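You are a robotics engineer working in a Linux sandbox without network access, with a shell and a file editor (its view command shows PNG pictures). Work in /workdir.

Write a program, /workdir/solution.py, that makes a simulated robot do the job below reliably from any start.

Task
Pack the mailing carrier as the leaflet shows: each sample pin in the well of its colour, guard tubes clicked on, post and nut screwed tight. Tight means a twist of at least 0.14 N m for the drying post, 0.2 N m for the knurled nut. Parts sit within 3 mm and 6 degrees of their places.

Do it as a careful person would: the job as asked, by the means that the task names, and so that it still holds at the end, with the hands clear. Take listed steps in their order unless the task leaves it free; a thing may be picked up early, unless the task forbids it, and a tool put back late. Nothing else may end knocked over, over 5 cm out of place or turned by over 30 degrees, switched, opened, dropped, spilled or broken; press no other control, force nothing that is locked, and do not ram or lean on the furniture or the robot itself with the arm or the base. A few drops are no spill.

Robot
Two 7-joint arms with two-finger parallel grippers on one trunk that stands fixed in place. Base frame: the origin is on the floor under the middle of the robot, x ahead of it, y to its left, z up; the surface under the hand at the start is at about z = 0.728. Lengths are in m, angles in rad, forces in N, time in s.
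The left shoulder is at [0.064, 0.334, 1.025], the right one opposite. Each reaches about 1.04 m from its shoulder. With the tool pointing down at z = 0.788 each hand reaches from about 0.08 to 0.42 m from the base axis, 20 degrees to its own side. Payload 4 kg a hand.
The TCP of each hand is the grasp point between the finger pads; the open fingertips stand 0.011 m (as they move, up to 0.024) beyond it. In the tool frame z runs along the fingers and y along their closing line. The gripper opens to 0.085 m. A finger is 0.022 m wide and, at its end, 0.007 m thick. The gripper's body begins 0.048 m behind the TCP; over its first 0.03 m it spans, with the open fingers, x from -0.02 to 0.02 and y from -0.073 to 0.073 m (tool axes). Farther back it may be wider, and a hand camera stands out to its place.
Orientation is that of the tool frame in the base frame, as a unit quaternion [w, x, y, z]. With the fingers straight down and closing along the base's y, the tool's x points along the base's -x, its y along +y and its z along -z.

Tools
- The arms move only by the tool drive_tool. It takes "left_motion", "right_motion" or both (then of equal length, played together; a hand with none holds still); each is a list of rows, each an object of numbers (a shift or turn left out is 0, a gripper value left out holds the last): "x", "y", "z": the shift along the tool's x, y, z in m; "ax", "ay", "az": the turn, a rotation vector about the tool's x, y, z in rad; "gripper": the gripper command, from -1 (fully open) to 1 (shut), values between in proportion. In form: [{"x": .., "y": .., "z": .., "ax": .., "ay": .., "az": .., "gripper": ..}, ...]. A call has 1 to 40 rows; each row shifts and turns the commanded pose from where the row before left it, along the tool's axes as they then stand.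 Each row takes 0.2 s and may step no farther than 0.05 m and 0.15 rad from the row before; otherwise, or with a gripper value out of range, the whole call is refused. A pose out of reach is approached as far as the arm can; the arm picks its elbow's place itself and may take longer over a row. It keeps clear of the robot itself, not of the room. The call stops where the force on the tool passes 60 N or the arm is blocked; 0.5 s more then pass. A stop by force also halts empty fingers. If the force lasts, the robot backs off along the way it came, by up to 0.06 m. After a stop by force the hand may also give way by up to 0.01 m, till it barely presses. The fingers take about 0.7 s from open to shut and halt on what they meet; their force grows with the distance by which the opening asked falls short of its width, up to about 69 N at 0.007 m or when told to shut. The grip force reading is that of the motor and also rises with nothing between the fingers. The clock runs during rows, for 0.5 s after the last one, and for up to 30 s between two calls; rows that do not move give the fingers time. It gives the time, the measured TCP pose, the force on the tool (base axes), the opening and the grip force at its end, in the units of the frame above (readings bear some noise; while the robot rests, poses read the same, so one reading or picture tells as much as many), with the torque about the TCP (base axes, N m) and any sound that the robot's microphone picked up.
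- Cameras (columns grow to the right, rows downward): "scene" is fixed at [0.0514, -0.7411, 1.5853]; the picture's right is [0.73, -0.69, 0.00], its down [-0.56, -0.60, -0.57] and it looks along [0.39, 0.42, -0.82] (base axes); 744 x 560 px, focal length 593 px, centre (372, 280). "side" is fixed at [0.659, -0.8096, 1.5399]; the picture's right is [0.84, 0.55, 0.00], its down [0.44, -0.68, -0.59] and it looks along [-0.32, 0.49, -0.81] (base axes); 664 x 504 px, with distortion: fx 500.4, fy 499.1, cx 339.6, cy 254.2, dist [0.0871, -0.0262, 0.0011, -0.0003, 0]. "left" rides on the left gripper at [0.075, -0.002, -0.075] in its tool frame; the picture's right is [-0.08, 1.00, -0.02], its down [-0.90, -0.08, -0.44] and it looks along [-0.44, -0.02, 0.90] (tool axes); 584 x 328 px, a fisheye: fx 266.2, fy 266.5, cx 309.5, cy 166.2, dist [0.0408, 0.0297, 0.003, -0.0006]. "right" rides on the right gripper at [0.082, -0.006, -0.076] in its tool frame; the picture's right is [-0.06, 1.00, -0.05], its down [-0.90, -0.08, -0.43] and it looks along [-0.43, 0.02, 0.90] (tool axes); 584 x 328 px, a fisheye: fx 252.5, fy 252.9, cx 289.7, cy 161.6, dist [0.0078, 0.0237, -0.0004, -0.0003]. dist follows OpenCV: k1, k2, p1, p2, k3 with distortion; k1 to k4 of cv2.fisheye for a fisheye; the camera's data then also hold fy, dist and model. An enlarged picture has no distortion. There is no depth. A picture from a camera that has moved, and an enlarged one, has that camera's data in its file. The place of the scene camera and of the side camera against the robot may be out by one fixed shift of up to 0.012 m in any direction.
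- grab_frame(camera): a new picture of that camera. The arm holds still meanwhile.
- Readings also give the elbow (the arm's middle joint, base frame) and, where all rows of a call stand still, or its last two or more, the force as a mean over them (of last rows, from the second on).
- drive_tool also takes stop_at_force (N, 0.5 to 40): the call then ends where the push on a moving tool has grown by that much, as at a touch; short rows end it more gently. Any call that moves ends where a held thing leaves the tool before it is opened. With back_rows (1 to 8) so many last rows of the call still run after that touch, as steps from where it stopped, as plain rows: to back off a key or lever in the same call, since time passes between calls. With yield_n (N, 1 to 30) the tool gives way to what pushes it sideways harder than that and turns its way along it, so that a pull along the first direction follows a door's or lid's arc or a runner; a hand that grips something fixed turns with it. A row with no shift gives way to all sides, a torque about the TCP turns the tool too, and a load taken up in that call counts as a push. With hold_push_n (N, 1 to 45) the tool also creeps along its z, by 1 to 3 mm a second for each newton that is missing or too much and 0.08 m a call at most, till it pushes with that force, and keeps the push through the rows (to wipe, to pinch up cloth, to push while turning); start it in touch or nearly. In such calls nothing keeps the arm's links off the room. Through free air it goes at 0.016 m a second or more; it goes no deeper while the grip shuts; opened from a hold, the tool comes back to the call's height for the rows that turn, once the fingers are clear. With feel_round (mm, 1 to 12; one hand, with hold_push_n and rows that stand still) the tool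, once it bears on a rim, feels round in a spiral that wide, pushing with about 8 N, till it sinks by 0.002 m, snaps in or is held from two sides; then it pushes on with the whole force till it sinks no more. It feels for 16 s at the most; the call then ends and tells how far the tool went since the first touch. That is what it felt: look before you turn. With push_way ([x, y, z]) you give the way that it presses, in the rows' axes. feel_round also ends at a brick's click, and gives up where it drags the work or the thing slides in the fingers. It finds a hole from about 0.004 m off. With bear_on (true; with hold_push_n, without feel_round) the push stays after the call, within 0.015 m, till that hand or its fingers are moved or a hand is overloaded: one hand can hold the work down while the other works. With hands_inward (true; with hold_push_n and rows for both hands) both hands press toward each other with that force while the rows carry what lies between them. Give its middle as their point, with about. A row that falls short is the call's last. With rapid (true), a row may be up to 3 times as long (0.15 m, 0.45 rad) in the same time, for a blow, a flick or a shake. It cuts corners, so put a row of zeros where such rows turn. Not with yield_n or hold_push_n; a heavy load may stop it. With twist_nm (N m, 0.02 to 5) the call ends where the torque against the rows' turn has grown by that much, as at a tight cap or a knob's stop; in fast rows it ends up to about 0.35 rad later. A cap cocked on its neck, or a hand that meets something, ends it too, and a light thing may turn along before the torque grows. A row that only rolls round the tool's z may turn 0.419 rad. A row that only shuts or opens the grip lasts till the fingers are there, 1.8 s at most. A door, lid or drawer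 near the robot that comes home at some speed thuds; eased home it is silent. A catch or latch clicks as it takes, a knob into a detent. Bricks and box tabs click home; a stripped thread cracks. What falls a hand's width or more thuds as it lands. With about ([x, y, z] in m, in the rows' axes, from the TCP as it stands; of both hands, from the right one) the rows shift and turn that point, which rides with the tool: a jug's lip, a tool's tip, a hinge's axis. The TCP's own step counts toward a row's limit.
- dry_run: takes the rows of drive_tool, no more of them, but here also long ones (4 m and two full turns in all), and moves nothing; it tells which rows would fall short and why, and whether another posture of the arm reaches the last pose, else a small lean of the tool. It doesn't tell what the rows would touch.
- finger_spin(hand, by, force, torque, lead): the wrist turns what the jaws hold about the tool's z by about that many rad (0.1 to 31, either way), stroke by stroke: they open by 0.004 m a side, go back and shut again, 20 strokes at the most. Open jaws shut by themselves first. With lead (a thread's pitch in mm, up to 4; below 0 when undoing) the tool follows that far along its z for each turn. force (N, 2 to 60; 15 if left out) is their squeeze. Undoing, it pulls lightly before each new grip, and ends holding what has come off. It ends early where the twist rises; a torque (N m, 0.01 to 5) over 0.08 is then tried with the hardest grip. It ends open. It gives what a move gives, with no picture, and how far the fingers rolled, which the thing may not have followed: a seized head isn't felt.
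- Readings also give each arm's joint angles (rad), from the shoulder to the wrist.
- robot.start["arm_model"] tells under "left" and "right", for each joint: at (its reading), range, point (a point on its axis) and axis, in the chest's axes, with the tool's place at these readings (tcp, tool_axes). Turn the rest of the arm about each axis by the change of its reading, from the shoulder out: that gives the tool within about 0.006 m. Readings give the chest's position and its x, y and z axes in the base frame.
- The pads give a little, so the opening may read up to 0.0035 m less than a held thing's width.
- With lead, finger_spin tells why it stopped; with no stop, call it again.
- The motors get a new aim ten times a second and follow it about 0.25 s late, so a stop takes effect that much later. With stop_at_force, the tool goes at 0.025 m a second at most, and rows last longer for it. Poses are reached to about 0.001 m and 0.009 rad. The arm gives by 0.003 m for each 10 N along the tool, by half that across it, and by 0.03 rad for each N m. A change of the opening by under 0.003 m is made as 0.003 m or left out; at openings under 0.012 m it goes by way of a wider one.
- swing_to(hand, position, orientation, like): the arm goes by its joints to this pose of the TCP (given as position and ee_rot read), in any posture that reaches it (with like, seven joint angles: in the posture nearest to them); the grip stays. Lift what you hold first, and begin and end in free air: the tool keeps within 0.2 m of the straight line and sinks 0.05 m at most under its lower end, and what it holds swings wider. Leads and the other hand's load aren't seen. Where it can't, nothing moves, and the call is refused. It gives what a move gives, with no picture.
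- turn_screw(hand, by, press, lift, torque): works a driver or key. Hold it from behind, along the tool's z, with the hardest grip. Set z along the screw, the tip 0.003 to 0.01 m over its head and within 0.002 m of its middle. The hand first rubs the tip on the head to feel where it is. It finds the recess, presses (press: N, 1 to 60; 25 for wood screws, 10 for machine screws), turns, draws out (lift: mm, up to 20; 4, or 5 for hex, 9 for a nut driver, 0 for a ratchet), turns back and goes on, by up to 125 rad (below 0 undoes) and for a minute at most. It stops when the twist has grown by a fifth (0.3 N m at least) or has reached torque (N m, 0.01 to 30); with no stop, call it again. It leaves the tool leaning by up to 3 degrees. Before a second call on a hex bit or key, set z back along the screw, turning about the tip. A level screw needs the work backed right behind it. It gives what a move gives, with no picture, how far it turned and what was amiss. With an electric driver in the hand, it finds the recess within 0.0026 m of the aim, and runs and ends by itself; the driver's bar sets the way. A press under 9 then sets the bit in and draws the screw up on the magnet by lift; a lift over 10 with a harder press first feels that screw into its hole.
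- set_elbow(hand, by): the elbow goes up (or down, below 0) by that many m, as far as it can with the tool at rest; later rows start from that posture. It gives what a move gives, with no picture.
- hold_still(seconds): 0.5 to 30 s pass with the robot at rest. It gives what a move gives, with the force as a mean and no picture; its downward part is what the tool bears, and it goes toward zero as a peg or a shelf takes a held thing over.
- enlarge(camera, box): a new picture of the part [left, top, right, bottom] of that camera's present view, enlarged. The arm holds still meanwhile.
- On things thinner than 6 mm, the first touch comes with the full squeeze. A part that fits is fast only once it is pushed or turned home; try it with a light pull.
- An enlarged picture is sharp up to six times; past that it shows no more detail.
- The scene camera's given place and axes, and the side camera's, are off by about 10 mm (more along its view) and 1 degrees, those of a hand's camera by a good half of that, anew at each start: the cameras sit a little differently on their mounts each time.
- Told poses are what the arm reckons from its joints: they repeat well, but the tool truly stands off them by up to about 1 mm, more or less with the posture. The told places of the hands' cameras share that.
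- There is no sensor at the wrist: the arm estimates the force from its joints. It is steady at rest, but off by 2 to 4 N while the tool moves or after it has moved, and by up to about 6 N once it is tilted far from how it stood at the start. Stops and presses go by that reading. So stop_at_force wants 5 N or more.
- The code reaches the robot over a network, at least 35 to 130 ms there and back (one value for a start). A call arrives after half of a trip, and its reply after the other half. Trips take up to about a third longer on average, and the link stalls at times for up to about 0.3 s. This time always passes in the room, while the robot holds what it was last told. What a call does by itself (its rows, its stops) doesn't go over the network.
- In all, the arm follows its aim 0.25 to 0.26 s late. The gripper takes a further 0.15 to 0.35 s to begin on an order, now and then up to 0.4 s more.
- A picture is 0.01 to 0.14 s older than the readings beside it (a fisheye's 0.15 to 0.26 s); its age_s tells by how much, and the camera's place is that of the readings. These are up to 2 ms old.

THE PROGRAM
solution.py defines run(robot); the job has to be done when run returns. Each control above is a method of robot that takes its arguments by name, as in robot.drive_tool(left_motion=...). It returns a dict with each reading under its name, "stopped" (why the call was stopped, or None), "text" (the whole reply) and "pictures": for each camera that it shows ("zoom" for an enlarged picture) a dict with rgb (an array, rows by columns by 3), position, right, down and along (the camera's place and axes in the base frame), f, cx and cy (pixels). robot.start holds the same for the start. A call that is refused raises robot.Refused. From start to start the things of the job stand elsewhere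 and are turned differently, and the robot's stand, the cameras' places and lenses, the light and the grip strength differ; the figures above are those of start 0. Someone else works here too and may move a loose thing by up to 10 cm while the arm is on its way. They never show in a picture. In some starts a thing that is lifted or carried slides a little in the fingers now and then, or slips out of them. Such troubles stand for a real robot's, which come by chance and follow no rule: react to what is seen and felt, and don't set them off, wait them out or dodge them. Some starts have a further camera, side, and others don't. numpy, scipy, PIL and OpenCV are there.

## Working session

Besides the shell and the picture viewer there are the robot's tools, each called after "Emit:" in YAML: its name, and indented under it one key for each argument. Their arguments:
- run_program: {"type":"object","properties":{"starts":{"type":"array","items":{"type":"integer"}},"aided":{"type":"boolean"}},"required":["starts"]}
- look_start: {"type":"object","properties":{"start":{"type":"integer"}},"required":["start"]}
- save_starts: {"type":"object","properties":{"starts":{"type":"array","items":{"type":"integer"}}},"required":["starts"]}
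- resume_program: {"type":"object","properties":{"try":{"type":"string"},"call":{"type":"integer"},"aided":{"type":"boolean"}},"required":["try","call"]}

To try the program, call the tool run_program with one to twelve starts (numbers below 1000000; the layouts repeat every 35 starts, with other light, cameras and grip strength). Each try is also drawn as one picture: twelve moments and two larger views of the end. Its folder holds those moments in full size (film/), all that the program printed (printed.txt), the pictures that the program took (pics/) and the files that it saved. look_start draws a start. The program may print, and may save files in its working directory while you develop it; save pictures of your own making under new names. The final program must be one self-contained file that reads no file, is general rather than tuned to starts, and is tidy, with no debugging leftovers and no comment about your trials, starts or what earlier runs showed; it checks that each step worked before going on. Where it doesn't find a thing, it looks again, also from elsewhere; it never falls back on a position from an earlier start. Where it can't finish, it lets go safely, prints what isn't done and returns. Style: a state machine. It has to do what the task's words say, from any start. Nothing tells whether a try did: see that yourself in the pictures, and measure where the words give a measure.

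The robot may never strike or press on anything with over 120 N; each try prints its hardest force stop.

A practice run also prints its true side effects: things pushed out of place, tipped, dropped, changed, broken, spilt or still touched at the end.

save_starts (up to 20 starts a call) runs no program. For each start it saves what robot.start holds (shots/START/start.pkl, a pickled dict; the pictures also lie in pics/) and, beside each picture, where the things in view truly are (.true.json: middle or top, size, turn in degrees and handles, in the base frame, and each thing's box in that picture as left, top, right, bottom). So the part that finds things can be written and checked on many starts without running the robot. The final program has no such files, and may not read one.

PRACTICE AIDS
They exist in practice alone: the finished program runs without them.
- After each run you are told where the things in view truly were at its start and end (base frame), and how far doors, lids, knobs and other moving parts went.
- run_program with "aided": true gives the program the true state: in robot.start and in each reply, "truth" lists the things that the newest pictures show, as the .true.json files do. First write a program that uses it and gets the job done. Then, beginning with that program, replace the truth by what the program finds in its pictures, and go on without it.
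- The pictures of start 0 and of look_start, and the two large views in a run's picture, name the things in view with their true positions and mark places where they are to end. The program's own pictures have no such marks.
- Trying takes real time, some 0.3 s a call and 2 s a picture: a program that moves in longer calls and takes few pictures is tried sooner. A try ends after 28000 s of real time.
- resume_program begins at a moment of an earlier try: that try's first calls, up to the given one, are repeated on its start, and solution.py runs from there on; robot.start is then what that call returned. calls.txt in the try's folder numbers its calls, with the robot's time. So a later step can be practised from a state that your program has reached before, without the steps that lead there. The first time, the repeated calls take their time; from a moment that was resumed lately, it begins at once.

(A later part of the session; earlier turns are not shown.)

Emit:
run_program:
  starts: [35,36,37,38,39,40,41,42,43,44,45,46]
  aided: true

```text
start 35: the program ran to its end; ended at 1543 s after 728 calls; force stops 0; side effects: none; picture: runs/015_start35/film.png
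truly, at the start (base frame, m): carrier base middle [0.508, -0.238, 0.744], turned 107.0 degrees; red sample pin middle [0.277, -0.045, 0.75], turned -95.0 degrees; yellow sample pin middle [0.29, -0.21, 0.75], turned 69.0 degrees; green sample pin middle [0.35, -0.288, 0.75], turned 89.0 degrees; blue sample pin middle [0.311, 0.006, 0.75], turned 91.0 degrees; orange sample pin middle [0.303, -0.282, 0.75], turned -94.0 degrees; purple sample pin middle [0.406, 0.02, 0.75], turned -94.0 degrees; carrier cover middle [0.574, -0.406, 0.775], turned -75.0 degrees; sealing washer middle [0.274, -0.46, 0.732], turned 46.0 degrees; guard tube middle [0.316, -0.524, 0.739], turned 103.0 degrees; guard tube middle [0.544, -0.57, 0.739], turned -30.0 degrees; guard tube middle [0.485, -0.586, 0.739], turned -45.0 degrees; guard tube middle [0.36, -0.196, 0.739], turned 161.0 degrees; guard tube middle [0.299, -0.413, 0.739], turned 99.0 degrees; guard tube middle [0.375, -0.454, 0.749], turned 158.0 degrees; drying post middle [0.504, -0.068, 0.798], turned -54.0 degrees
truly, at the end (base frame, m): carrier base middle [0.509, -0.239, 0.744], turned 108.0 degrees; red sample pin middle [0.553, -0.249, 0.771], turned -35.0 degrees; yellow sample pin middle [0.539, -0.206, 0.771], turned 170.0 degrees; green sample pin middle [0.424, -0.251, 0.748], turned 95.0 degrees; blue sample pin middle [0.465, -0.229, 0.771], turned 51.0 degrees; orange sample pin middle [0.478, -0.272, 0.771], turned -53.0 degrees; purple sample pin middle [0.522, -0.283, 0.771], turned 126.0 degrees; carrier cover middle [0.574, -0.406, 0.775], turned -75.0 degrees; sealing washer middle [0.274, -0.46, 0.732], turned 46.0 degrees; guard tube middle [0.316, -0.524, 0.739], turned 103.0 degrees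; guard tube middle [0.544, -0.57, 0.739], turned -30.0 degrees; guard tube middle [0.485, -0.586, 0.739], turned -45.0 degrees; guard tube middle [0.36, -0.196, 0.739], turned 161.0 degrees; guard tube middle [0.299, -0.413, 0.739], turned 99.0 degrees; guard tube middle [0.375, -0.454, 0.749], turned 158.0 degrees; drying post middle [0.504, -0.068, 0.798], turned -54.0 degrees
carry: [195] dropped on purpose
choose: [584] there is no pin that can be taken
approach: [594] the pin is not where it was
approach: [610] the pin is not where it was
approach: [620] the pin is not where it was
approach: [630] the pin is not where it was
approach: [640] the pin is not where it was
approach: [650] the pin is not where it was
approach: [661] the pin is not where it was
approach: [674] the pin is not where it was
approach: [684] the pin is not where it was
approach: [694] the pin is not where it was
approach: [705] the pin is not where it was
approach: [715] the pin is not where it was
approach: [725] the pin is not where it was
not done: pin, tube, tube, tube, tube, tube, tube, post, cover, washer, nut
sim 1543.1 calls 728 real 3447 {'drive_tool': 674, 'hold_still': 140, 'enlarge': 420, 'set_elbow': 18, 'grab_frame': 1} cpu 843

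start 36: the program ran to its end; ended at 4081 s after 1671 calls; force stops 0; side effects: none; picture: runs/015_start36/film.png
truly, at the start (base frame, m): carrier base middle [0.604, -0.101, 0.756], turned -65.0 degrees; red sample pin middle [0.338, -0.096, 0.762], turned -59.0 degrees; yellow sample pin middle [0.67, 0.009, 0.762], turned -48.0 degrees; green sample pin middle [0.325, 0.021, 0.762], turned -89.0 degrees; blue sample pin middle [0.464, -0.158, 0.762], turned -134.0 degrees; orange sample pin middle [0.433, -0.195, 0.762], turned -78.0 degrees; purple sample pin middle [0.586, 0.176, 0.762], turned 83.0 degrees; carrier cover middle [0.847, -0.259, 0.788], turned 47.0 degrees; sealing washer middle [0.713, -0.036, 0.743], turned -152.0 degrees; guard tube middle [0.493, -0.287, 0.751], turned 72.0 degrees; guard tube middle [0.565, -0.22, 0.751], turned 4.0 degrees; guard tube middle [0.766, -0.17, 0.751], turned 25.0 degrees; guard tube middle [0.756, -0.36, 0.76], turned -116.0 degrees; guard tube middle [0.602, -0.301, 0.76], turned 116.0 degrees; guard tube middle [0.615, -0.405, 0.751], turned 110.0 degrees; drying post middle [0.506, 0.079, 0.812], turned 92.0 degrees
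truly, at the end (base frame, m): carrier base middle [0.603, -0.093, 0.756], turned -75.0 degrees; red sample pin middle [0.557, -0.08, 0.784], turned 170.0 degrees; yellow sample pin middle [0.565, -0.128, 0.787], turned -68.0 degrees; green sample pin middle [0.615, -0.138, 0.784], turned 167.0 degrees; blue sample pin middle [0.644, -0.114, 0.788], turned 113.0 degrees; orange sample pin middle [0.636, -0.059, 0.784], turned -148.0 degrees; purple sample pin middle [0.593, -0.051, 0.787], turned 82.0 degrees; carrier cover middle [0.647, -0.091, 0.825], turned 73.0 degrees; sealing washer middle [0.713, -0.036, 0.743], turned -152.0 degrees; guard tube middle [0.615, -0.138, 0.799], turned -86.0 degrees; guard tube middle [0.642, -0.121, 0.801], turned 67.0 degrees; guard tube middle [0.636, -0.059, 0.799], turned 76.0 degrees; guard tube middle [0.557, -0.08, 0.799], turned 81.0 degrees; guard tube middle [0.562, -0.13, 0.801], turned 117.0 degrees; guard tube middle [0.596, -0.054, 0.801], turned 178.0 degrees; drying post middle [0.603, -0.093, 0.817], turned -151.0 degrees
carry: [287] dropped on purpose
carry: [521] dropped on purpose
carry: [741] dropped on purpose
carry: [1003] dropped on purpose
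choose: [1238] there is no cover that can be taken
choose: [1616] there is no cover that can be taken
Traceback (most recent call last):
  File "solution.py", line 2109, in run
    try: main(P)
         ~~~~^^^
  File "solution.py", line 2115, in main
    def main(P): P.run()
                 ~~~~~^^
  File "solution.py", line 1576, in run
    state = state() if self.attempts < self.PATIENCE else self.give_up()
            ~~~~~^^
  File "solution.py", line 2094, in state
    if SPY.t > LIMIT: raise RuntimeError('time limit')
                      ^^^^^^^^^^^^^^^^^^^^^^^^^^^^^^^^
RuntimeError: time limit

sim 4072.9 calls 1671 real 7100 {'drive_tool': 1627, 'hold_still': 333, 'enlarge': 1519, 'set_elbow': 46, 'grab_frame': 5} cpu 2448

start 37: the program ran to its end; ended at 2790 s after 1673 calls; force stops 0; side effects: none; picture: runs/015_start37/film.png
truly, at the start (base frame, m): carrier base middle [0.657, -0.017, 0.752], turned 35.0 degrees; red sample pin middle [0.787, 0.003, 0.758], turned -139.0 degrees; yellow sample pin middle [0.538, -0.064, 0.758], turned -103.0 degrees; green sample pin middle [0.573, 0.258, 0.758], turned 47.0 degrees; blue sample pin middle [0.355, -0.042, 0.758], turned -59.0 degrees; orange sample pin middle [0.343, 0.037, 0.758], turned -130.0 degrees; purple sample pin middle [0.49, -0.209, 0.758], turned 69.0 degrees; carrier cover middle [0.781, -0.12, 0.782], turned -137.0 degrees; sealing washer middle [0.692, 0.133, 0.74], turned 38.0 degrees; guard tube middle [0.59, -0.218, 0.747], turned 100.0 degrees; guard tube middle [0.474, -0.138, 0.747], turned 27.0 degrees; guard tube middle [0.533, -0.268, 0.747], turned 32.0 degrees; guard tube middle [0.67, -0.168, 0.747], turned -48.0 degrees; guard tube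 middle [0.46, -0.047, 0.747], turned 81.0 degrees; guard tube middle [0.671, -0.223, 0.757], turned -2.0 degrees; drying post middle [0.561, 0.126, 0.804], turned 130.0 degrees
truly, at the end (base frame, m): carrier base middle [0.657, -0.017, 0.752], turned 34.0 degrees; red sample pin middle [0.66, -0.062, 0.779], turned -99.0 degrees; yellow sample pin middle [0.697, -0.037, 0.779], turned -83.0 degrees; green sample pin middle [0.694, 0.008, 0.779], turned 7.0 degrees; blue sample pin middle [0.654, 0.027, 0.779], turned -78.0 degrees; orange sample pin middle [0.617, 0.002, 0.779], turned -131.0 degrees; purple sample pin middle [0.621, -0.042, 0.779], turned -27.0 degrees; carrier cover middle [0.657, -0.017, 0.797], turned -117.0 degrees; sealing washer middle [0.657, -0.018, 0.847], turned -107.0 degrees; guard tube middle [0.697, -0.037, 0.793], turned -120.0 degrees; guard tube middle [0.66, -0.062, 0.793], turned -154.0 degrees; guard tube middle [0.654, 0.027, 0.793], turned -148.0 degrees; guard tube middle [0.617, 0.002, 0.793], turned -96.0 degrees; guard tube middle [0.694, 0.008, 0.793], turned -92.0 degrees; guard tube middle [0.621, -0.042, 0.793], turned -161.0 degrees; drying post middle [0.657, -0.017, 0.809], turned -30.0 degrees
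carry: [365] dropped on purpose
carry: [568] dropped on purpose
approach: [769] the tube is not where it was
carry: [935] dropped on purpose
approach: [946] the tube is not where it was
take: [1225] the washer is not between the fingers
take: [1242] the washer is not between the fingers
take: [1259] the washer is not between the fingers
take: [1276] the washer is not between the fingers
take: [1293] the washer is not between the fingers
take: [1310] the washer is not between the fingers
carry: [1330] the washer has left the fingers
take: [1348] the washer is not between the fingers
take: [1365] the washer is not between the fingers
carry: [1422] dropped on purpose
carry: [1474] stopped in row 6 (right hand): the held thing left the tool; the commanded pose is now the measured one
carry: [1494] stopped in row 4 (left hand): the held thing left the tool; the commanded pose is now the measured one
the carrier is packed
sim 2789.9 calls 1673 real 4977 {'drive_tool': 2076, 'hold_still': 381, 'enlarge': 554, 'set_elbow': 25, 'grab_frame': 6} cpu 797

start 38: the program ran to its end; ended at 757 s after 383 calls; force stops 0; side effects: none; picture: runs/015_start38/film.png
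truly, at the start (base frame, m): carrier base middle [0.595, 0.075, 0.74], turned -52.0 degrees; red sample pin middle [0.608, 0.242, 0.746], turned -144.0 degrees; yellow sample pin middle [0.393, 0.247, 0.746], turned -71.0 degrees; green sample pin middle [0.313, 0.078, 0.746], turned 130.0 degrees; blue sample pin middle [0.413, -0.013, 0.746], turned 123.0 degrees; orange sample pin middle [0.483, -0.096, 0.746], turned 54.0 degrees; purple sample pin middle [0.634, 0.187, 0.746], turned -37.0 degrees; carrier cover middle [0.765, -0.039, 0.772], turned -60.0 degrees; sealing washer middle [0.508, -0.056, 0.727], turned 143.0 degrees; guard tube middle [0.859, -0.109, 0.734], turned 87.0 degrees; guard tube middle [0.504, -0.02, 0.734], turned -82.0 degrees; guard tube middle [0.698, -0.172, 0.739], turned 69.0 degrees; guard tube middle [0.748, 0.071, 0.734], turned 1.0 degrees; guard tube middle [0.468, 0.034, 0.734], turned -26.0 degrees; guard tube middle [0.564, -0.111, 0.744], turned -89.0 degrees; drying post middle [0.519, 0.218, 0.796], turned 0.0 degrees
truly, at the end (base frame, m): carrier base middle [0.595, 0.075, 0.74], turned -52.0 degrees; red sample pin middle [0.547, 0.069, 0.768], turned 99.0 degrees; yellow sample pin middle [0.577, 0.031, 0.768], turned -71.0 degrees; green sample pin middle [0.624, 0.038, 0.768], turned -110.0 degrees; blue sample pin middle [0.611, 0.073, 0.76], turned -146.0 degrees; orange sample pin middle [0.613, 0.12, 0.768], turned 34.0 degrees; purple sample pin middle [0.566, 0.113, 0.768], turned -4.0 degrees; carrier cover middle [0.765, -0.039, 0.772], turned -60.0 degrees; sealing washer middle [0.508, -0.056, 0.727], turned 143.0 degrees; guard tube middle [0.859, -0.109, 0.734], turned 87.0 degrees; guard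 tube middle [0.504, -0.02, 0.734], turned -82.0 degrees; guard tube middle [0.698, -0.172, 0.739], turned 69.0 degrees; guard tube middle [0.748, 0.071, 0.734], turned 1.0 degrees; guard tube middle [0.468, 0.034, 0.734], turned -26.0 degrees; guard tube middle [0.564, -0.111, 0.744], turned -89.0 degrees; drying post middle [0.519, 0.218, 0.796], turned 0.0 degrees
carry: [222] dropped on purpose
choose: [342] there is no pin that can be taken
choose: [345] there is no pin that can be taken
choose: [348] there is no pin that can be taken
choose: [351] there is no pin that can be taken
choose: [354] there is no pin that can be taken
choose: [357] there is no pin that can be taken
choose: [360] there is no pin that can be taken
choose: [363] there is no pin that can be taken
choose: [366] there is no pin that can be taken
choose: [369] there is no pin that can be taken
choose: [372] there is no pin that can be taken
choose: [375] there is no pin that can be taken
choose: [378] there is no pin that can be taken
choose: [381] there is no pin that can be taken
not done: pin, tube, tube, tube, tube, tube, tube, post, cover, washer, nut
sim 757.1 calls 383 real 2012 {'drive_tool': 358, 'hold_still': 85, 'enlarge': 169, 'set_elbow': 3, 'grab_frame': 1} cpu 361

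start 39: the program ran to its end; ended at 1043 s after 686 calls; force stops 0; side effects: none; picture: runs/015_start39/film.png
truly, at the start (base frame, m): carrier base middle [0.563, -0.004, 0.75], turned -53.0 degrees; red sample pin middle [0.459, 0.224, 0.756], turned 89.0 degrees; yellow sample pin middle [0.528, -0.15, 0.756], turned 145.0 degrees; green sample pin middle [0.685, 0.076, 0.756], turned -18.0 degrees; blue sample pin middle [0.298, 0.001, 0.756], turned -92.0 degrees; orange sample pin middle [0.47, -0.098, 0.756], turned 46.0 degrees; purple sample pin middle [0.588, 0.199, 0.756], turned -159.0 degrees; carrier cover middle [0.836, -0.184, 0.781], turned -169.0 degrees; sealing washer middle [0.372, -0.016, 0.738], turned -38.0 degrees; guard tube middle [0.754, -0.04, 0.745], turned -151.0 degrees; guard tube middle [0.65, -0.187, 0.756], turned 48.0 degrees; guard tube middle [0.752, -0.292, 0.756], turned 174.0 degrees; guard tube middle [0.396, -0.142, 0.745], turned -162.0 degrees; guard tube middle [0.559, -0.199, 0.745], turned 20.0 degrees; guard tube middle [0.624, -0.369, 0.745], turned -68.0 degrees; drying post middle [0.531, 0.143, 0.804], turned -120.0 degrees
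truly, at the end (base frame, m): carrier base middle [0.563, -0.004, 0.75], turned -53.0 degrees; red sample pin middle [0.242, -0.01, 0.057], turned -101.0 degrees; yellow sample pin middle [0.545, -0.045, 0.777], turned -134.0 degrees; green sample pin middle [0.59, -0.04, 0.777], turned -37.0 degrees; blue sample pin middle [0.298, 0.001, 0.756], turned -92.0 degrees; orange sample pin middle [0.581, 0.038, 0.777], turned 86.0 degrees; purple sample pin middle [0.536, 0.033, 0.777], turned 161.0 degrees; carrier cover middle [0.836, -0.184, 0.781], turned -169.0 degrees; sealing washer middle [0.372, -0.016, 0.738], turned -38.0 degrees; guard tube middle [0.754, -0.04, 0.745], turned -151.0 degrees; guard tube middle [0.65, -0.187, 0.756], turned 48.0 degrees; guard tube middle [0.752, -0.292, 0.756], turned 174.0 degrees; guard tube middle [0.396, -0.142, 0.745], turned -162.0 degrees; guard tube middle [0.559, -0.199, 0.745], turned 20.0 degrees; guard tube middle [0.624, -0.369, 0.745], turned -68.0 degrees; drying post middle [0.531, 0.143, 0.804], turned -120.0 degrees
insert: [349] the pin does not go onto its seat
insert: [374] the pin does not go onto its seat
insert: [399] the pin does not go onto its seat
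insert: [470] the pin does not go onto its seat
carry: [514] dropped on purpose
approach: [528] the pin is not where it was
approach: [541] the pin is not where it was
approach: [554] the pin is not where it was
approach: [567] the pin is not where it was
approach: [580] the pin is not where it was
approach: [593] the pin is not where it was
approach: [606] the pin is not where it was
approach: [619] the pin is not where it was
approach: [632] the pin is not where it was
approach: [645] the pin is not where it was
approach: [658] the pin is not where it was
approach: [671] the pin is not where it was
approach: [684] the pin is not where it was
not done: pin, pin, tube, tube, tube, tube, tube, tube, post, cover, washer, nut
sim 1043.3 calls 686 real 2404 {'drive_tool': 544, 'hold_still': 163, 'enlarge': 271, 'set_elbow': 6, 'grab_frame': 1} cpu 397

start 40: the program ran to its end; ended at 825 s after 433 calls; force stops 0; side effects: none; picture: runs/015_start40/film.png
truly, at the start (base frame, m): carrier base middle [0.623, -0.06, 0.737], turned 153.0 degrees; red sample pin middle [0.323, 0.037, 0.743], turned -90.0 degrees; yellow sample pin middle [0.49, -0.096, 0.743], turned 110.0 degrees; green sample pin middle [0.457, 0.164, 0.743], turned -15.0 degrees; blue sample pin middle [0.392, 0.065, 0.743], turned 8.0 degrees; orange sample pin middle [0.528, -0.151, 0.743], turned 173.0 degrees; purple sample pin middle [0.358, -0.112, 0.743], turned 68.0 degrees; carrier cover middle [0.785, -0.201, 0.767], turned 46.0 degrees; sealing washer middle [0.524, -0.195, 0.725], turned -157.0 degrees; guard tube middle [0.642, -0.325, 0.742], turned -61.0 degrees; guard tube middle [0.508, -0.243, 0.732], turned 150.0 degrees; guard tube middle [0.724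, -0.422, 0.732], turned -80.0 degrees; guard tube middle [0.562, -0.311, 0.732], turned -75.0 degrees; guard tube middle [0.726, -0.345, 0.742], turned 36.0 degrees; guard tube middle [0.611, -0.417, 0.732], turned -48.0 degrees; drying post middle [0.501, 0.039, 0.79], turned -106.0 degrees
truly, at the end (base frame, m): carrier base middle [0.668, -0.091, 0.737], turned 154.0 degrees; red sample pin middle [0.323, 0.037, 0.743], turned -90.0 degrees; yellow sample pin middle [0.654, 0.055, 0.732], turned -127.0 degrees; green sample pin middle [0.457, 0.164, 0.743], turned -15.0 degrees; blue sample pin middle [0.392, 0.065, 0.743], turned 8.0 degrees; orange sample pin middle [0.539, -0.129, 0.732], turned 89.0 degrees; purple sample pin middle [0.358, -0.112, 0.743], turned 68.0 degrees; carrier cover middle [0.785, -0.201, 0.767], turned 46.0 degrees; sealing washer middle [0.524, -0.195, 0.725], turned -157.0 degrees; guard tube middle [0.642, -0.325, 0.742], turned -61.0 degrees; guard tube middle [0.508, -0.243, 0.732], turned 150.0 degrees; guard tube middle [0.724, -0.422, 0.732], turned -80.0 degrees; guard tube middle [0.562, -0.311, 0.732], turned -75.0 degrees; guard tube middle [0.726, -0.345, 0.742], turned 36.0 degrees; guard tube middle [0.611, -0.417, 0.732], turned -48.0 degrees; drying post middle [0.501, 0.039, 0.79], turned -106.0 degrees
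carry: [277] dropped on purpose
align: [301] the carrier is not where it was
find_carrier: [303] stopped in row 8 (right hand): the held thing left the tool; the commanded pose is now the measured one
approach: [328] the pin is not where it was
approach: [338] the pin is not where it was
approach: [348] the pin is not where it was
approach: [358] the pin is not where it was
approach: [368] the pin is not where it was
approach: [378] the pin is not where it was
approach: [388] the pin is not where it was
approach: [398] the pin is not where it was
approach: [411] the pin is not where it was
approach: [421] the pin is not where it was
approach: [431] the pin is not where it was
not done: pin, pin, pin, pin, pin, pin, tube, tube, tube, tube, tube, tube, post, cover, washer, nut
sim 825.2 calls 433 real 2161 {'drive_tool': 304, 'set_elbow': 9, 'hold_still': 81, 'enlarge': 236, 'grab_frame': 1} cpu 405

start 41: the program ran to its end; ended at 874 s after 572 calls; force stops 0; side effects: none; picture: runs/015_start41/film.png
truly, at the start (base frame, m): carrier base middle [0.664, 0.049, 0.754], turned -30.0 degrees; red sample pin middle [0.551, -0.084, 0.76], turned 104.0 degrees; yellow sample pin middle [0.434, 0.002, 0.76], turned 24.0 degrees; green sample pin middle [0.538, 0.011, 0.76], turned -98.0 degrees; blue sample pin middle [0.755, 0.16, 0.76], turned -178.0 degrees; orange sample pin middle [0.564, 0.325, 0.76], turned 20.0 degrees; purple sample pin middle [0.687, 0.201, 0.76], turned 14.0 degrees; carrier cover middle [0.904, -0.094, 0.785], turned 0.0 degrees; sealing washer middle [0.366, 0.143, 0.742], turned -8.0 degrees; guard tube middle [0.489, -0.016, 0.749], turned -58.0 degrees; guard tube middle [0.722, -0.29, 0.749], turned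 -169.0 degrees; guard tube middle [0.602, -0.046, 0.749], turned 179.0 degrees; guard tube middle [0.632, -0.206, 0.749], turned 66.0 degrees; guard tube middle [0.856, 0.044, 0.749], turned 60.0 degrees; guard tube middle [0.747, -0.343, 0.749], turned 47.0 degrees; drying post middle [0.536, 0.237, 0.808], turned 25.0 degrees
truly, at the end (base frame, m): carrier base middle [0.664, 0.049, 0.754], turned -30.0 degrees; red sample pin middle [0.625, 0.026, 0.781], turned 24.0 degrees; yellow sample pin middle [0.665, 0.003, 0.781], turned -16.0 degrees; green sample pin middle [0.704, 0.026, 0.781], turned -118.0 degrees; blue sample pin middle [0.703, 0.072, 0.781], turned 122.0 degrees; orange sample pin middle [0.673, 0.286, 0.749], turned -115.0 degrees; purple sample pin middle [0.625, 0.071, 0.781], turned 14.0 degrees; carrier cover middle [0.904, -0.094, 0.785], turned 0.0 degrees; sealing washer middle [0.366, 0.143, 0.742], turned -8.0 degrees; guard tube middle [0.489, -0.016, 0.749], turned -58.0 degrees; guard tube middle [0.722, -0.29, 0.749], turned -169.0 degrees; guard tube middle [0.602, -0.046, 0.749], turned 179.0 degrees; guard tube middle [0.632, -0.206, 0.749], turned 66.0 degrees; guard tube middle [0.856, 0.044, 0.749], turned 60.0 degrees; guard tube middle [0.747, -0.343, 0.749], turned 47.0 degrees; drying post middle [0.536, 0.237, 0.808], turned 25.0 degrees
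carry: [394] dropped on purpose
approach: [414] the pin is not where it was
approach: [427] the pin is not where it was
approach: [440] the pin is not where it was
approach: [453] the pin is not where it was
approach: [466] the pin is not where it was
approach: [479] the pin is not where it was
approach: [492] the pin is not where it was
approach: [505] the pin is not where it was
approach: [518] the pin is not where it was
approach: [531] the pin is not where it was
approach: [544] the pin is not where it was
approach: [557] the pin is not where it was
approach: [570] the pin is not where it was
not done: pin, tube, tube, tube, tube, tube, tube, post, cover, washer, nut
sim 874.1 calls 572 real 2071 {'drive_tool': 422, 'hold_still': 122, 'enlarge': 199, 'set_elbow': 7, 'grab_frame': 1} cpu 344

start 42: the program ran to its end; ended at 2697 s after 1445 calls; force stops 0; side effects: mc cover on the floor; picture: runs/015_start42/film.png
truly, at the start (base frame, m): carrier base middle [0.615, 0.014, 0.741], turned -26.0 degrees; red sample pin middle [0.738, 0.034, 0.747], turned 9.0 degrees; yellow sample pin middle [0.37, -0.021, 0.747], turned -6.0 degrees; green sample pin middle [0.513, -0.074, 0.747], turned 55.0 degrees; blue sample pin middle [0.33, 0.121, 0.747], turned 16.0 degrees; orange sample pin middle [0.43, 0.216, 0.747], turned 167.0 degrees; purple sample pin middle [0.546, -0.232, 0.747], turned 76.0 degrees; carrier cover middle [0.788, -0.101, 0.771], turned -27.0 degrees; sealing washer middle [0.277, 0.074, 0.728], turned -42.0 degrees; guard tube middle [0.498, -0.007, 0.735], turned -6.0 degrees; guard tube middle [0.619, -0.162, 0.746], turned 91.0 degrees; guard tube middle [0.509, -0.181, 0.735], turned 87.0 degrees; guard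 tube middle [0.652, -0.364, 0.735], turned -111.0 degrees; guard tube middle [0.578, -0.112, 0.735], turned -133.0 degrees; guard tube middle [0.443, -0.142, 0.735], turned 135.0 degrees; drying post middle [0.573, 0.185, 0.793], turned 63.0 degrees
truly, at the end (base frame, m): carrier base middle [0.617, 0.015, 0.741], turned -30.0 degrees; red sample pin middle [0.578, -0.008, 0.767], turned 79.0 degrees; yellow sample pin middle [0.617, -0.03, 0.767], turned -49.0 degrees; green sample pin middle [0.656, -0.008, 0.767], turned 11.0 degrees; blue sample pin middle [0.656, 0.037, 0.767], turned -49.0 degrees; orange sample pin middle [0.617, 0.06, 0.767], turned 82.0 degrees; purple sample pin middle [0.578, 0.037, 0.767], turned 112.0 degrees; carrier cover middle [-0.192, 1.156, 0.045], turned -4.0 degrees; sealing washer middle [0.277, 0.074, 0.728], turned -42.0 degrees; guard tube middle [0.656, -0.008, 0.781], turned -130.0 degrees; guard tube middle [0.656, 0.037, 0.781], turned 65.0 degrees; guard tube middle [0.617, -0.03, 0.781], turned -118.0 degrees; guard tube middle [0.578, -0.008, 0.781], turned -98.0 degrees; guard tube middle [0.578, 0.037, 0.781], turned -166.0 degrees; guard tube middle [0.617, 0.06, 0.781], turned -169.0 degrees; drying post middle [0.617, 0.015, 0.798], turned 101.0 degrees
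carry: [372] dropped on purpose
insert: [493] the pin does not go onto its seat
insert: [589] the pin does not go onto its seat
choose: [611] there is no pin that can be taken
carry: [751] dropped on purpose
approach: [904] the tube is not where it was
carry: [1008] dropped on purpose
align: [1361] the carrier is not where it was
find_carrier: [1366] the carrier was not found again
find_carrier: [1369] the carrier was not found again
find_carrier: [1372] the carrier was not found again
find_carrier: [1375] the carrier was not found again
find_carrier: [1378] the carrier was not found again
find_carrier: [1381] the carrier was not found again
align: [1392] the carrier is not where it was
align: [1404] the carrier is not where it was
align: [1416] the carrier is not where it was
find_carrier: [1420] the carrier was not found again
find_carrier: [1423] the carrier was not found again
find_carrier: [1426] the carrier was not found again
find_carrier: [1429] the carrier was not found again
find_carrier: [1432] the carrier was not found again
find_carrier: [1435] the carrier was not found again
find_carrier: [1438] the carrier was not found again
find_carrier: [1441] the carrier was not found again
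not done: cover, washer, nut
sim 2696.9 calls 1445 real 5346 {'drive_tool': 1721, 'hold_still': 325, 'enlarge': 692, 'set_elbow': 30, 'grab_frame': 4} cpu 1141

start 43: the program ran to its end; ended at 878 s after 599 calls; force stops 0; side effects: none; picture: runs/015_start43/film.png
truly, at the start (base frame, m): carrier base middle [0.66, -0.087, 0.754], turned -42.0 degrees; red sample pin middle [0.745, -0.171, 0.76], turned 41.0 degrees; yellow sample pin middle [0.43, -0.217, 0.76], turned -86.0 degrees; green sample pin middle [0.628, 0.022, 0.76], turned 28.0 degrees; blue sample pin middle [0.709, -0.203, 0.76], turned -93.0 degrees; orange sample pin middle [0.548, -0.182, 0.76], turned -121.0 degrees; purple sample pin middle [0.56, -0.39, 0.76], turned 32.0 degrees; carrier cover middle [0.797, -0.294, 0.785], turned 140.0 degrees; sealing washer middle [0.598, -0.186, 0.742], turned -92.0 degrees; guard tube middle [0.786, -0.138, 0.749], turned 26.0 degrees; guard tube middle [0.601, -0.456, 0.749], turned 75.0 degrees; guard tube middle [0.589, -0.222, 0.749], turned -130.0 degrees; guard tube middle [0.493, -0.163, 0.749], turned -128.0 degrees; guard tube middle [0.671, -0.501, 0.749], turned -29.0 degrees; guard tube middle [0.724, -0.272, 0.749], turned 168.0 degrees; drying post middle [0.5, -0.011, 0.808], turned -16.0 degrees
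truly, at the end (base frame, m): carrier base middle [0.603, -0.105, 0.754], turned -64.0 degrees; red sample pin middle [0.577, -0.148, 0.773], turned 124.0 degrees; yellow sample pin middle [0.628, 0.023, 0.76], turned 7.0 degrees; green sample pin middle [0.624, -0.146, 0.781], turned -74.0 degrees; blue sample pin middle [0.649, -0.108, 0.781], turned 6.0 degrees; orange sample pin middle [0.629, -0.067, 0.781], turned -162.0 degrees; purple sample pin middle [0.56, -0.39, 0.76], turned 32.0 degrees; carrier cover middle [0.797, -0.294, 0.785], turned 140.0 degrees; sealing washer middle [0.596, -0.189, 0.742], turned -85.0 degrees; guard tube middle [0.786, -0.138, 0.749], turned 26.0 degrees; guard tube middle [0.601, -0.456, 0.749], turned 75.0 degrees; guard tube middle [0.589, -0.222, 0.749], turned -130.0 degrees; guard tube middle [0.493, -0.163, 0.749], turned -128.0 degrees; guard tube middle [0.671, -0.501, 0.749], turned -29.0 degrees; guard tube middle [0.724, -0.272, 0.749], turned 168.0 degrees; drying post middle [0.5, -0.011, 0.808], turned -16.0 degrees
carry: [195] dropped on purpose
insert: [305] the carrier is not where it was
insert: [347] the carrier is not where it was
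insert: [389] the carrier is not where it was
insert: [431] the carrier is not where it was
insert: [473] the carrier is not where it was
insert: [516] the carrier is not where it was
insert: [558] the carrier is not where it was
insert: [586] the pin does not go onto its seat
not done: pin, pin, pin, tube, tube, tube, tube, tube, tube, post, cover, washer, nut
sim 877.7 calls 599 real 1644 {'drive_tool': 534, 'hold_still': 146, 'enlarge': 203, 'set_elbow': 9, 'grab_frame': 2} cpu 204

start 44: the program ran to its end; ended at 825 s after 406 calls; force stops 0; side effects: none; picture: runs/015_start44/film.png
truly, at the start (base frame, m): carrier base middle [0.634, 0.207, 0.742], turned 58.0 degrees; red sample pin middle [0.38, 0.098, 0.749], turned -19.0 degrees; yellow sample pin middle [0.751, 0.15, 0.749], turned 114.0 degrees; green sample pin middle [0.315, 0.16, 0.749], turned 90.0 degrees; blue sample pin middle [0.346, 0.318, 0.749], turned 60.0 degrees; orange sample pin middle [0.569, 0.398, 0.749], turned 140.0 degrees; purple sample pin middle [0.535, 0.138, 0.749], turned 154.0 degrees; carrier cover middle [0.804, 0.018, 0.775], turned 39.0 degrees; sealing washer middle [0.422, 0.066, 0.729], turned 67.0 degrees; guard tube middle [0.52, 0.037, 0.737], turned 61.0 degrees; guard tube middle [0.506, 0.186, 0.737], turned -89.0 degrees; guard tube middle [0.588, -0.014, 0.746], turned 3.0 degrees; guard tube middle [0.691, 0.109, 0.737], turned 85.0 degrees; guard tube middle [0.787, -0.283, 0.737], turned 142.0 degrees; guard tube middle [0.616, -0.2, 0.737], turned 12.0 degrees; drying post middle [0.492, 0.313, 0.799], turned 80.0 degrees
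truly, at the end (base frame, m): carrier base middle [0.634, 0.207, 0.742], turned 58.0 degrees; red sample pin middle [0.38, 0.098, 0.749], turned -19.0 degrees; yellow sample pin middle [0.773, 0.093, 0.737], turned -75.0 degrees; green sample pin middle [0.315, 0.16, 0.749], turned 90.0 degrees; blue sample pin middle [0.346, 0.318, 0.749], turned 60.0 degrees; orange sample pin middle [0.569, 0.398, 0.749], turned 140.0 degrees; purple sample pin middle [0.609, 0.166, 0.771], turned 174.0 degrees; carrier cover middle [0.804, 0.018, 0.775], turned 39.0 degrees; sealing washer middle [0.422, 0.066, 0.729], turned 67.0 degrees; guard tube middle [0.52, 0.037, 0.737], turned 61.0 degrees; guard tube middle [0.506, 0.186, 0.737], turned -89.0 degrees; guard tube middle [0.588, -0.014, 0.746], turned 3.0 degrees; guard tube middle [0.691, 0.109, 0.737], turned 85.0 degrees; guard tube middle [0.787, -0.283, 0.737], turned 142.0 degrees; guard tube middle [0.616, -0.2, 0.737], turned 12.0 degrees; drying post middle [0.492, 0.313, 0.799], turned 80.0 degrees
carry: [201] dropped on purpose
approach: [221] the pin is not where it was
approach: [240] the pin is not where it was
approach: [256] the pin is not where it was
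approach: [272] the pin is not where it was
approach: [279] the pin is not where it was
approach: [292] the pin is not where it was
approach: [317] the pin is not where it was
approach: [330] the pin is not where it was
approach: [346] the pin is not where it was
approach: [359] the pin is not where it was
approach: [372] the pin is not where it was
approach: [382] the pin is not where it was
approach: [404] the pin is not where it was
not done: pin, pin, pin, pin, pin, tube, tube, tube, tube, tube, tube, post, cover, washer, nut
sim 825.2 calls 406 real 2261 {'drive_tool': 399, 'set_elbow': 4, 'hold_still': 83, 'enlarge': 132, 'grab_frame': 1} cpu 444

start 45: the program ran to its end; ended at 730 s after 432 calls; force stops 0; side effects: none; picture: runs/015_start45/film.png
truly, at the start (base frame, m): carrier base middle [0.492, -0.029, 0.745], turned -65.0 degrees; red sample pin middle [0.452, 0.274, 0.751], turned 2.0 degrees; yellow sample pin middle [0.27, 0.183, 0.751], turned -29.0 degrees; green sample pin middle [0.345, 0.047, 0.751], turned -56.0 degrees; blue sample pin middle [0.474, 0.143, 0.757], turned 69.0 degrees; orange sample pin middle [0.521, 0.257, 0.751], turned 116.0 degrees; purple sample pin middle [0.591, 0.234, 0.751], turned 74.0 degrees; carrier cover middle [0.557, -0.271, 0.775], turned -6.0 degrees; sealing washer middle [0.249, 0.085, 0.733], turned 104.0 degrees; guard tube middle [0.296, -0.246, 0.751], turned 157.0 degrees; guard tube middle [0.266, -0.1, 0.74], turned -40.0 degrees; guard tube middle [0.403, -0.157, 0.751], turned -13.0 degrees; guard tube middle [0.288, 0.069, 0.74], turned -165.0 degrees; guard tube middle [0.34, -0.002, 0.74], turned 88.0 degrees; guard tube middle [0.229, -0.33, 0.74], turned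 -161.0 degrees; drying post middle [0.538, 0.152, 0.798], turned 174.0 degrees
truly, at the end (base frame, m): carrier base middle [0.492, -0.029, 0.745], turned -65.0 degrees; red sample pin middle [0.452, 0.274, 0.751], turned 2.0 degrees; yellow sample pin middle [0.27, 0.183, 0.751], turned -29.0 degrees; green sample pin middle [0.511, -0.069, 0.772], turned -137.0 degrees; blue sample pin middle [0.537, -0.032, 0.772], turned 69.0 degrees; orange sample pin middle [0.522, 0.077, 0.74], turned -119.0 degrees; purple sample pin middle [0.473, 0.012, 0.772], turned -27.0 degrees; carrier cover middle [0.557, -0.271, 0.775], turned -6.0 degrees; sealing washer middle [0.249, 0.085, 0.733], turned 104.0 degrees; guard tube middle [0.296, -0.246, 0.751], turned 157.0 degrees; guard tube middle [0.266, -0.1, 0.74], turned -40.0 degrees; guard tube middle [0.403, -0.157, 0.751], turned -13.0 degrees; guard tube middle [0.288, 0.069, 0.74], turned -165.0 degrees; guard tube middle [0.34, -0.002, 0.74], turned 88.0 degrees; guard tube middle [0.229, -0.33, 0.74], turned -161.0 degrees; drying post middle [0.538, 0.152, 0.798], turned 174.0 degrees
carry: [263] dropped on purpose
approach: [283] the pin is not where it was
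approach: [296] the pin is not where it was
approach: [309] the pin is not where it was
approach: [322] the pin is not where it was
approach: [335] the pin is not where it was
approach: [345] the pin is not where it was
approach: [358] the pin is not where it was
approach: [368] the pin is not where it was
approach: [381] the pin is not where it was
approach: [394] the pin is not where it was
approach: [404] the pin is not where it was
approach: [417] the pin is not where it was
approach: [430] the pin is not where it was
not done: pin, pin, pin, tube, tube, tube, tube, tube, tube, post, cover, washer, nut
sim 729.9 calls 432 real 1871 {'drive_tool': 359, 'set_elbow': 7, 'hold_still': 91, 'enlarge': 141, 'grab_frame': 1} cpu 318

start 46: the program ran to its end; ended at 3043 s after 1130 calls; force stops 0; side effects: none; picture: runs/015_start46/film.png
truly, at the start (base frame, m): carrier base middle [0.606, -0.019, 0.75], turned -41.0 degrees; red sample pin middle [0.432, -0.091, 0.756], turned 14.0 degrees; yellow sample pin middle [0.732, 0.047, 0.756], turned -126.0 degrees; green sample pin middle [0.414, 0.162, 0.756], turned -10.0 degrees; blue sample pin middle [0.487, -0.034, 0.756], turned -142.0 degrees; orange sample pin middle [0.682, 0.106, 0.756], turned -134.0 degrees; purple sample pin middle [0.381, -0.076, 0.756], turned -152.0 degrees; carrier cover middle [0.851, -0.172, 0.78], turned 47.0 degrees; sealing washer middle [0.571, -0.149, 0.738], turned -175.0 degrees; guard tube middle [0.699, -0.25, 0.755], turned 7.0 degrees; guard tube middle [0.482, -0.222, 0.745], turned 27.0 degrees; guard tube middle [0.52, -0.158, 0.745], turned 62.0 degrees; guard tube middle [0.481, -0.107, 0.745], turned -24.0 degrees; guard tube middle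 [0.59, -0.295, 0.745], turned -61.0 degrees; guard tube middle [0.608, -0.357, 0.745], turned -124.0 degrees; drying post middle [0.544, 0.17, 0.803], turned 42.0 degrees
truly, at the end (base frame, m): carrier base middle [0.607, -0.018, 0.75], turned -42.0 degrees; red sample pin middle [0.565, -0.032, 0.777], turned -6.0 degrees; yellow sample pin middle [0.599, -0.063, 0.777], turned -127.0 degrees; green sample pin middle [0.44, 0.211, 0.745], turned -6.0 degrees; blue sample pin middle [0.65, -0.004, 0.777], turned -103.0 degrees; orange sample pin middle [0.617, 0.026, 0.777], turned -135.0 degrees; purple sample pin middle [0.574, 0.012, 0.777], turned -152.0 degrees; carrier cover middle [0.851, -0.172, 0.78], turned 47.0 degrees; sealing washer middle [0.571, -0.149, 0.738], turned -175.0 degrees; guard tube middle [0.699, -0.25, 0.755], turned 7.0 degrees; guard tube middle [0.482, -0.222, 0.745], turned 27.0 degrees; guard tube middle [0.52, -0.158, 0.745], turned 62.0 degrees; guard tube middle [0.481, -0.107, 0.745], turned -24.0 degrees; guard tube middle [0.59, -0.295, 0.745], turned -61.0 degrees; guard tube middle [0.608, -0.357, 0.745], turned -124.0 degrees; drying post middle [0.544, 0.17, 0.803], turned 42.0 degrees
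carry: [311] dropped on purpose
choose: [562] there is no pin that can be taken
choose: [751] there is no pin that can be taken
choose: [940] there is no pin that can be taken
not done: pin, tube, tube, tube, tube, tube, tube, post, cover, washer, nut
sim 3042.8 calls 1130 real 5912 {'drive_tool': 887, 'set_elbow': 15, 'hold_still': 174, 'enlarge': 1379, 'grab_frame': 1} cpu 2061
```

```bash
cd /workdir && wc -l src/*.py && cat build.sh && cat log.py
```

```text
  137 src/10_head.py
  155 src/20_shapes.py
  152 src/30_vision.py
  147 src/40_search.py
   70 src/45_stereo.py
  234 src/50_arm.py
  172 src/60_cell.py
   42 src/70_calib.py
  202 src/75_survey.py
  239 src/80_plan.py
  458 src/90_machine.py
 2008 total
#!/bin/bash
# build.sh final | dev | exp  [run call]   (run call: embed that saved state, for resume_program)
cd /workdir
case $1 in final) cat src/*.py;; dev) cat src/*.py hooks.py;; exp) cat src/*.py hooks.py exp.py;; esac > solution.py
[ -n "$2" ] && python3 -c "
import base64,zlib;print('RESUME = ($3,',base64.b64encode(zlib.compress(open('runs/$2/state_$3.pkl','rb').read())),')')" >> solution.py
python3 -c "import solution" && (python3 -m pyflakes solution.py 2>/dev/null | head)
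import sys,re
# log.py run first last [all]
run,a,b=sys.argv[1],int(sys.argv[2]),int(sys.argv[3]); full=len(sys.argv)>4; n=0
for l in open(f'/workdir/runs/{run}/spy.txt'):
    if l[0].isdigit(): n=int(l.split()[0])
    if a<=n<=b:
        if not full and (' enlarge ' in l or ' hold_still ' in l and not l.rstrip().endswith("']")): continue
        l=re.sub(r"\{'(left|right)_motion': (\d+)",r"{\2",l).replace('drive_tool ','').replace(', ',' ').replace("'",'').replace('np.float64','').replace('np.float32','')
        l=re.sub(r'(\d\.\d{4})\d+',r'\1',l); l=re.sub(r' +',' ',l); l=re.sub(r'(?<=[ \[-])0\.(?=\d)','.',l)
        if not full: l=re.sub(r' q \[[^\]]*\]','',l)
        print(l.rstrip()[:420])
```

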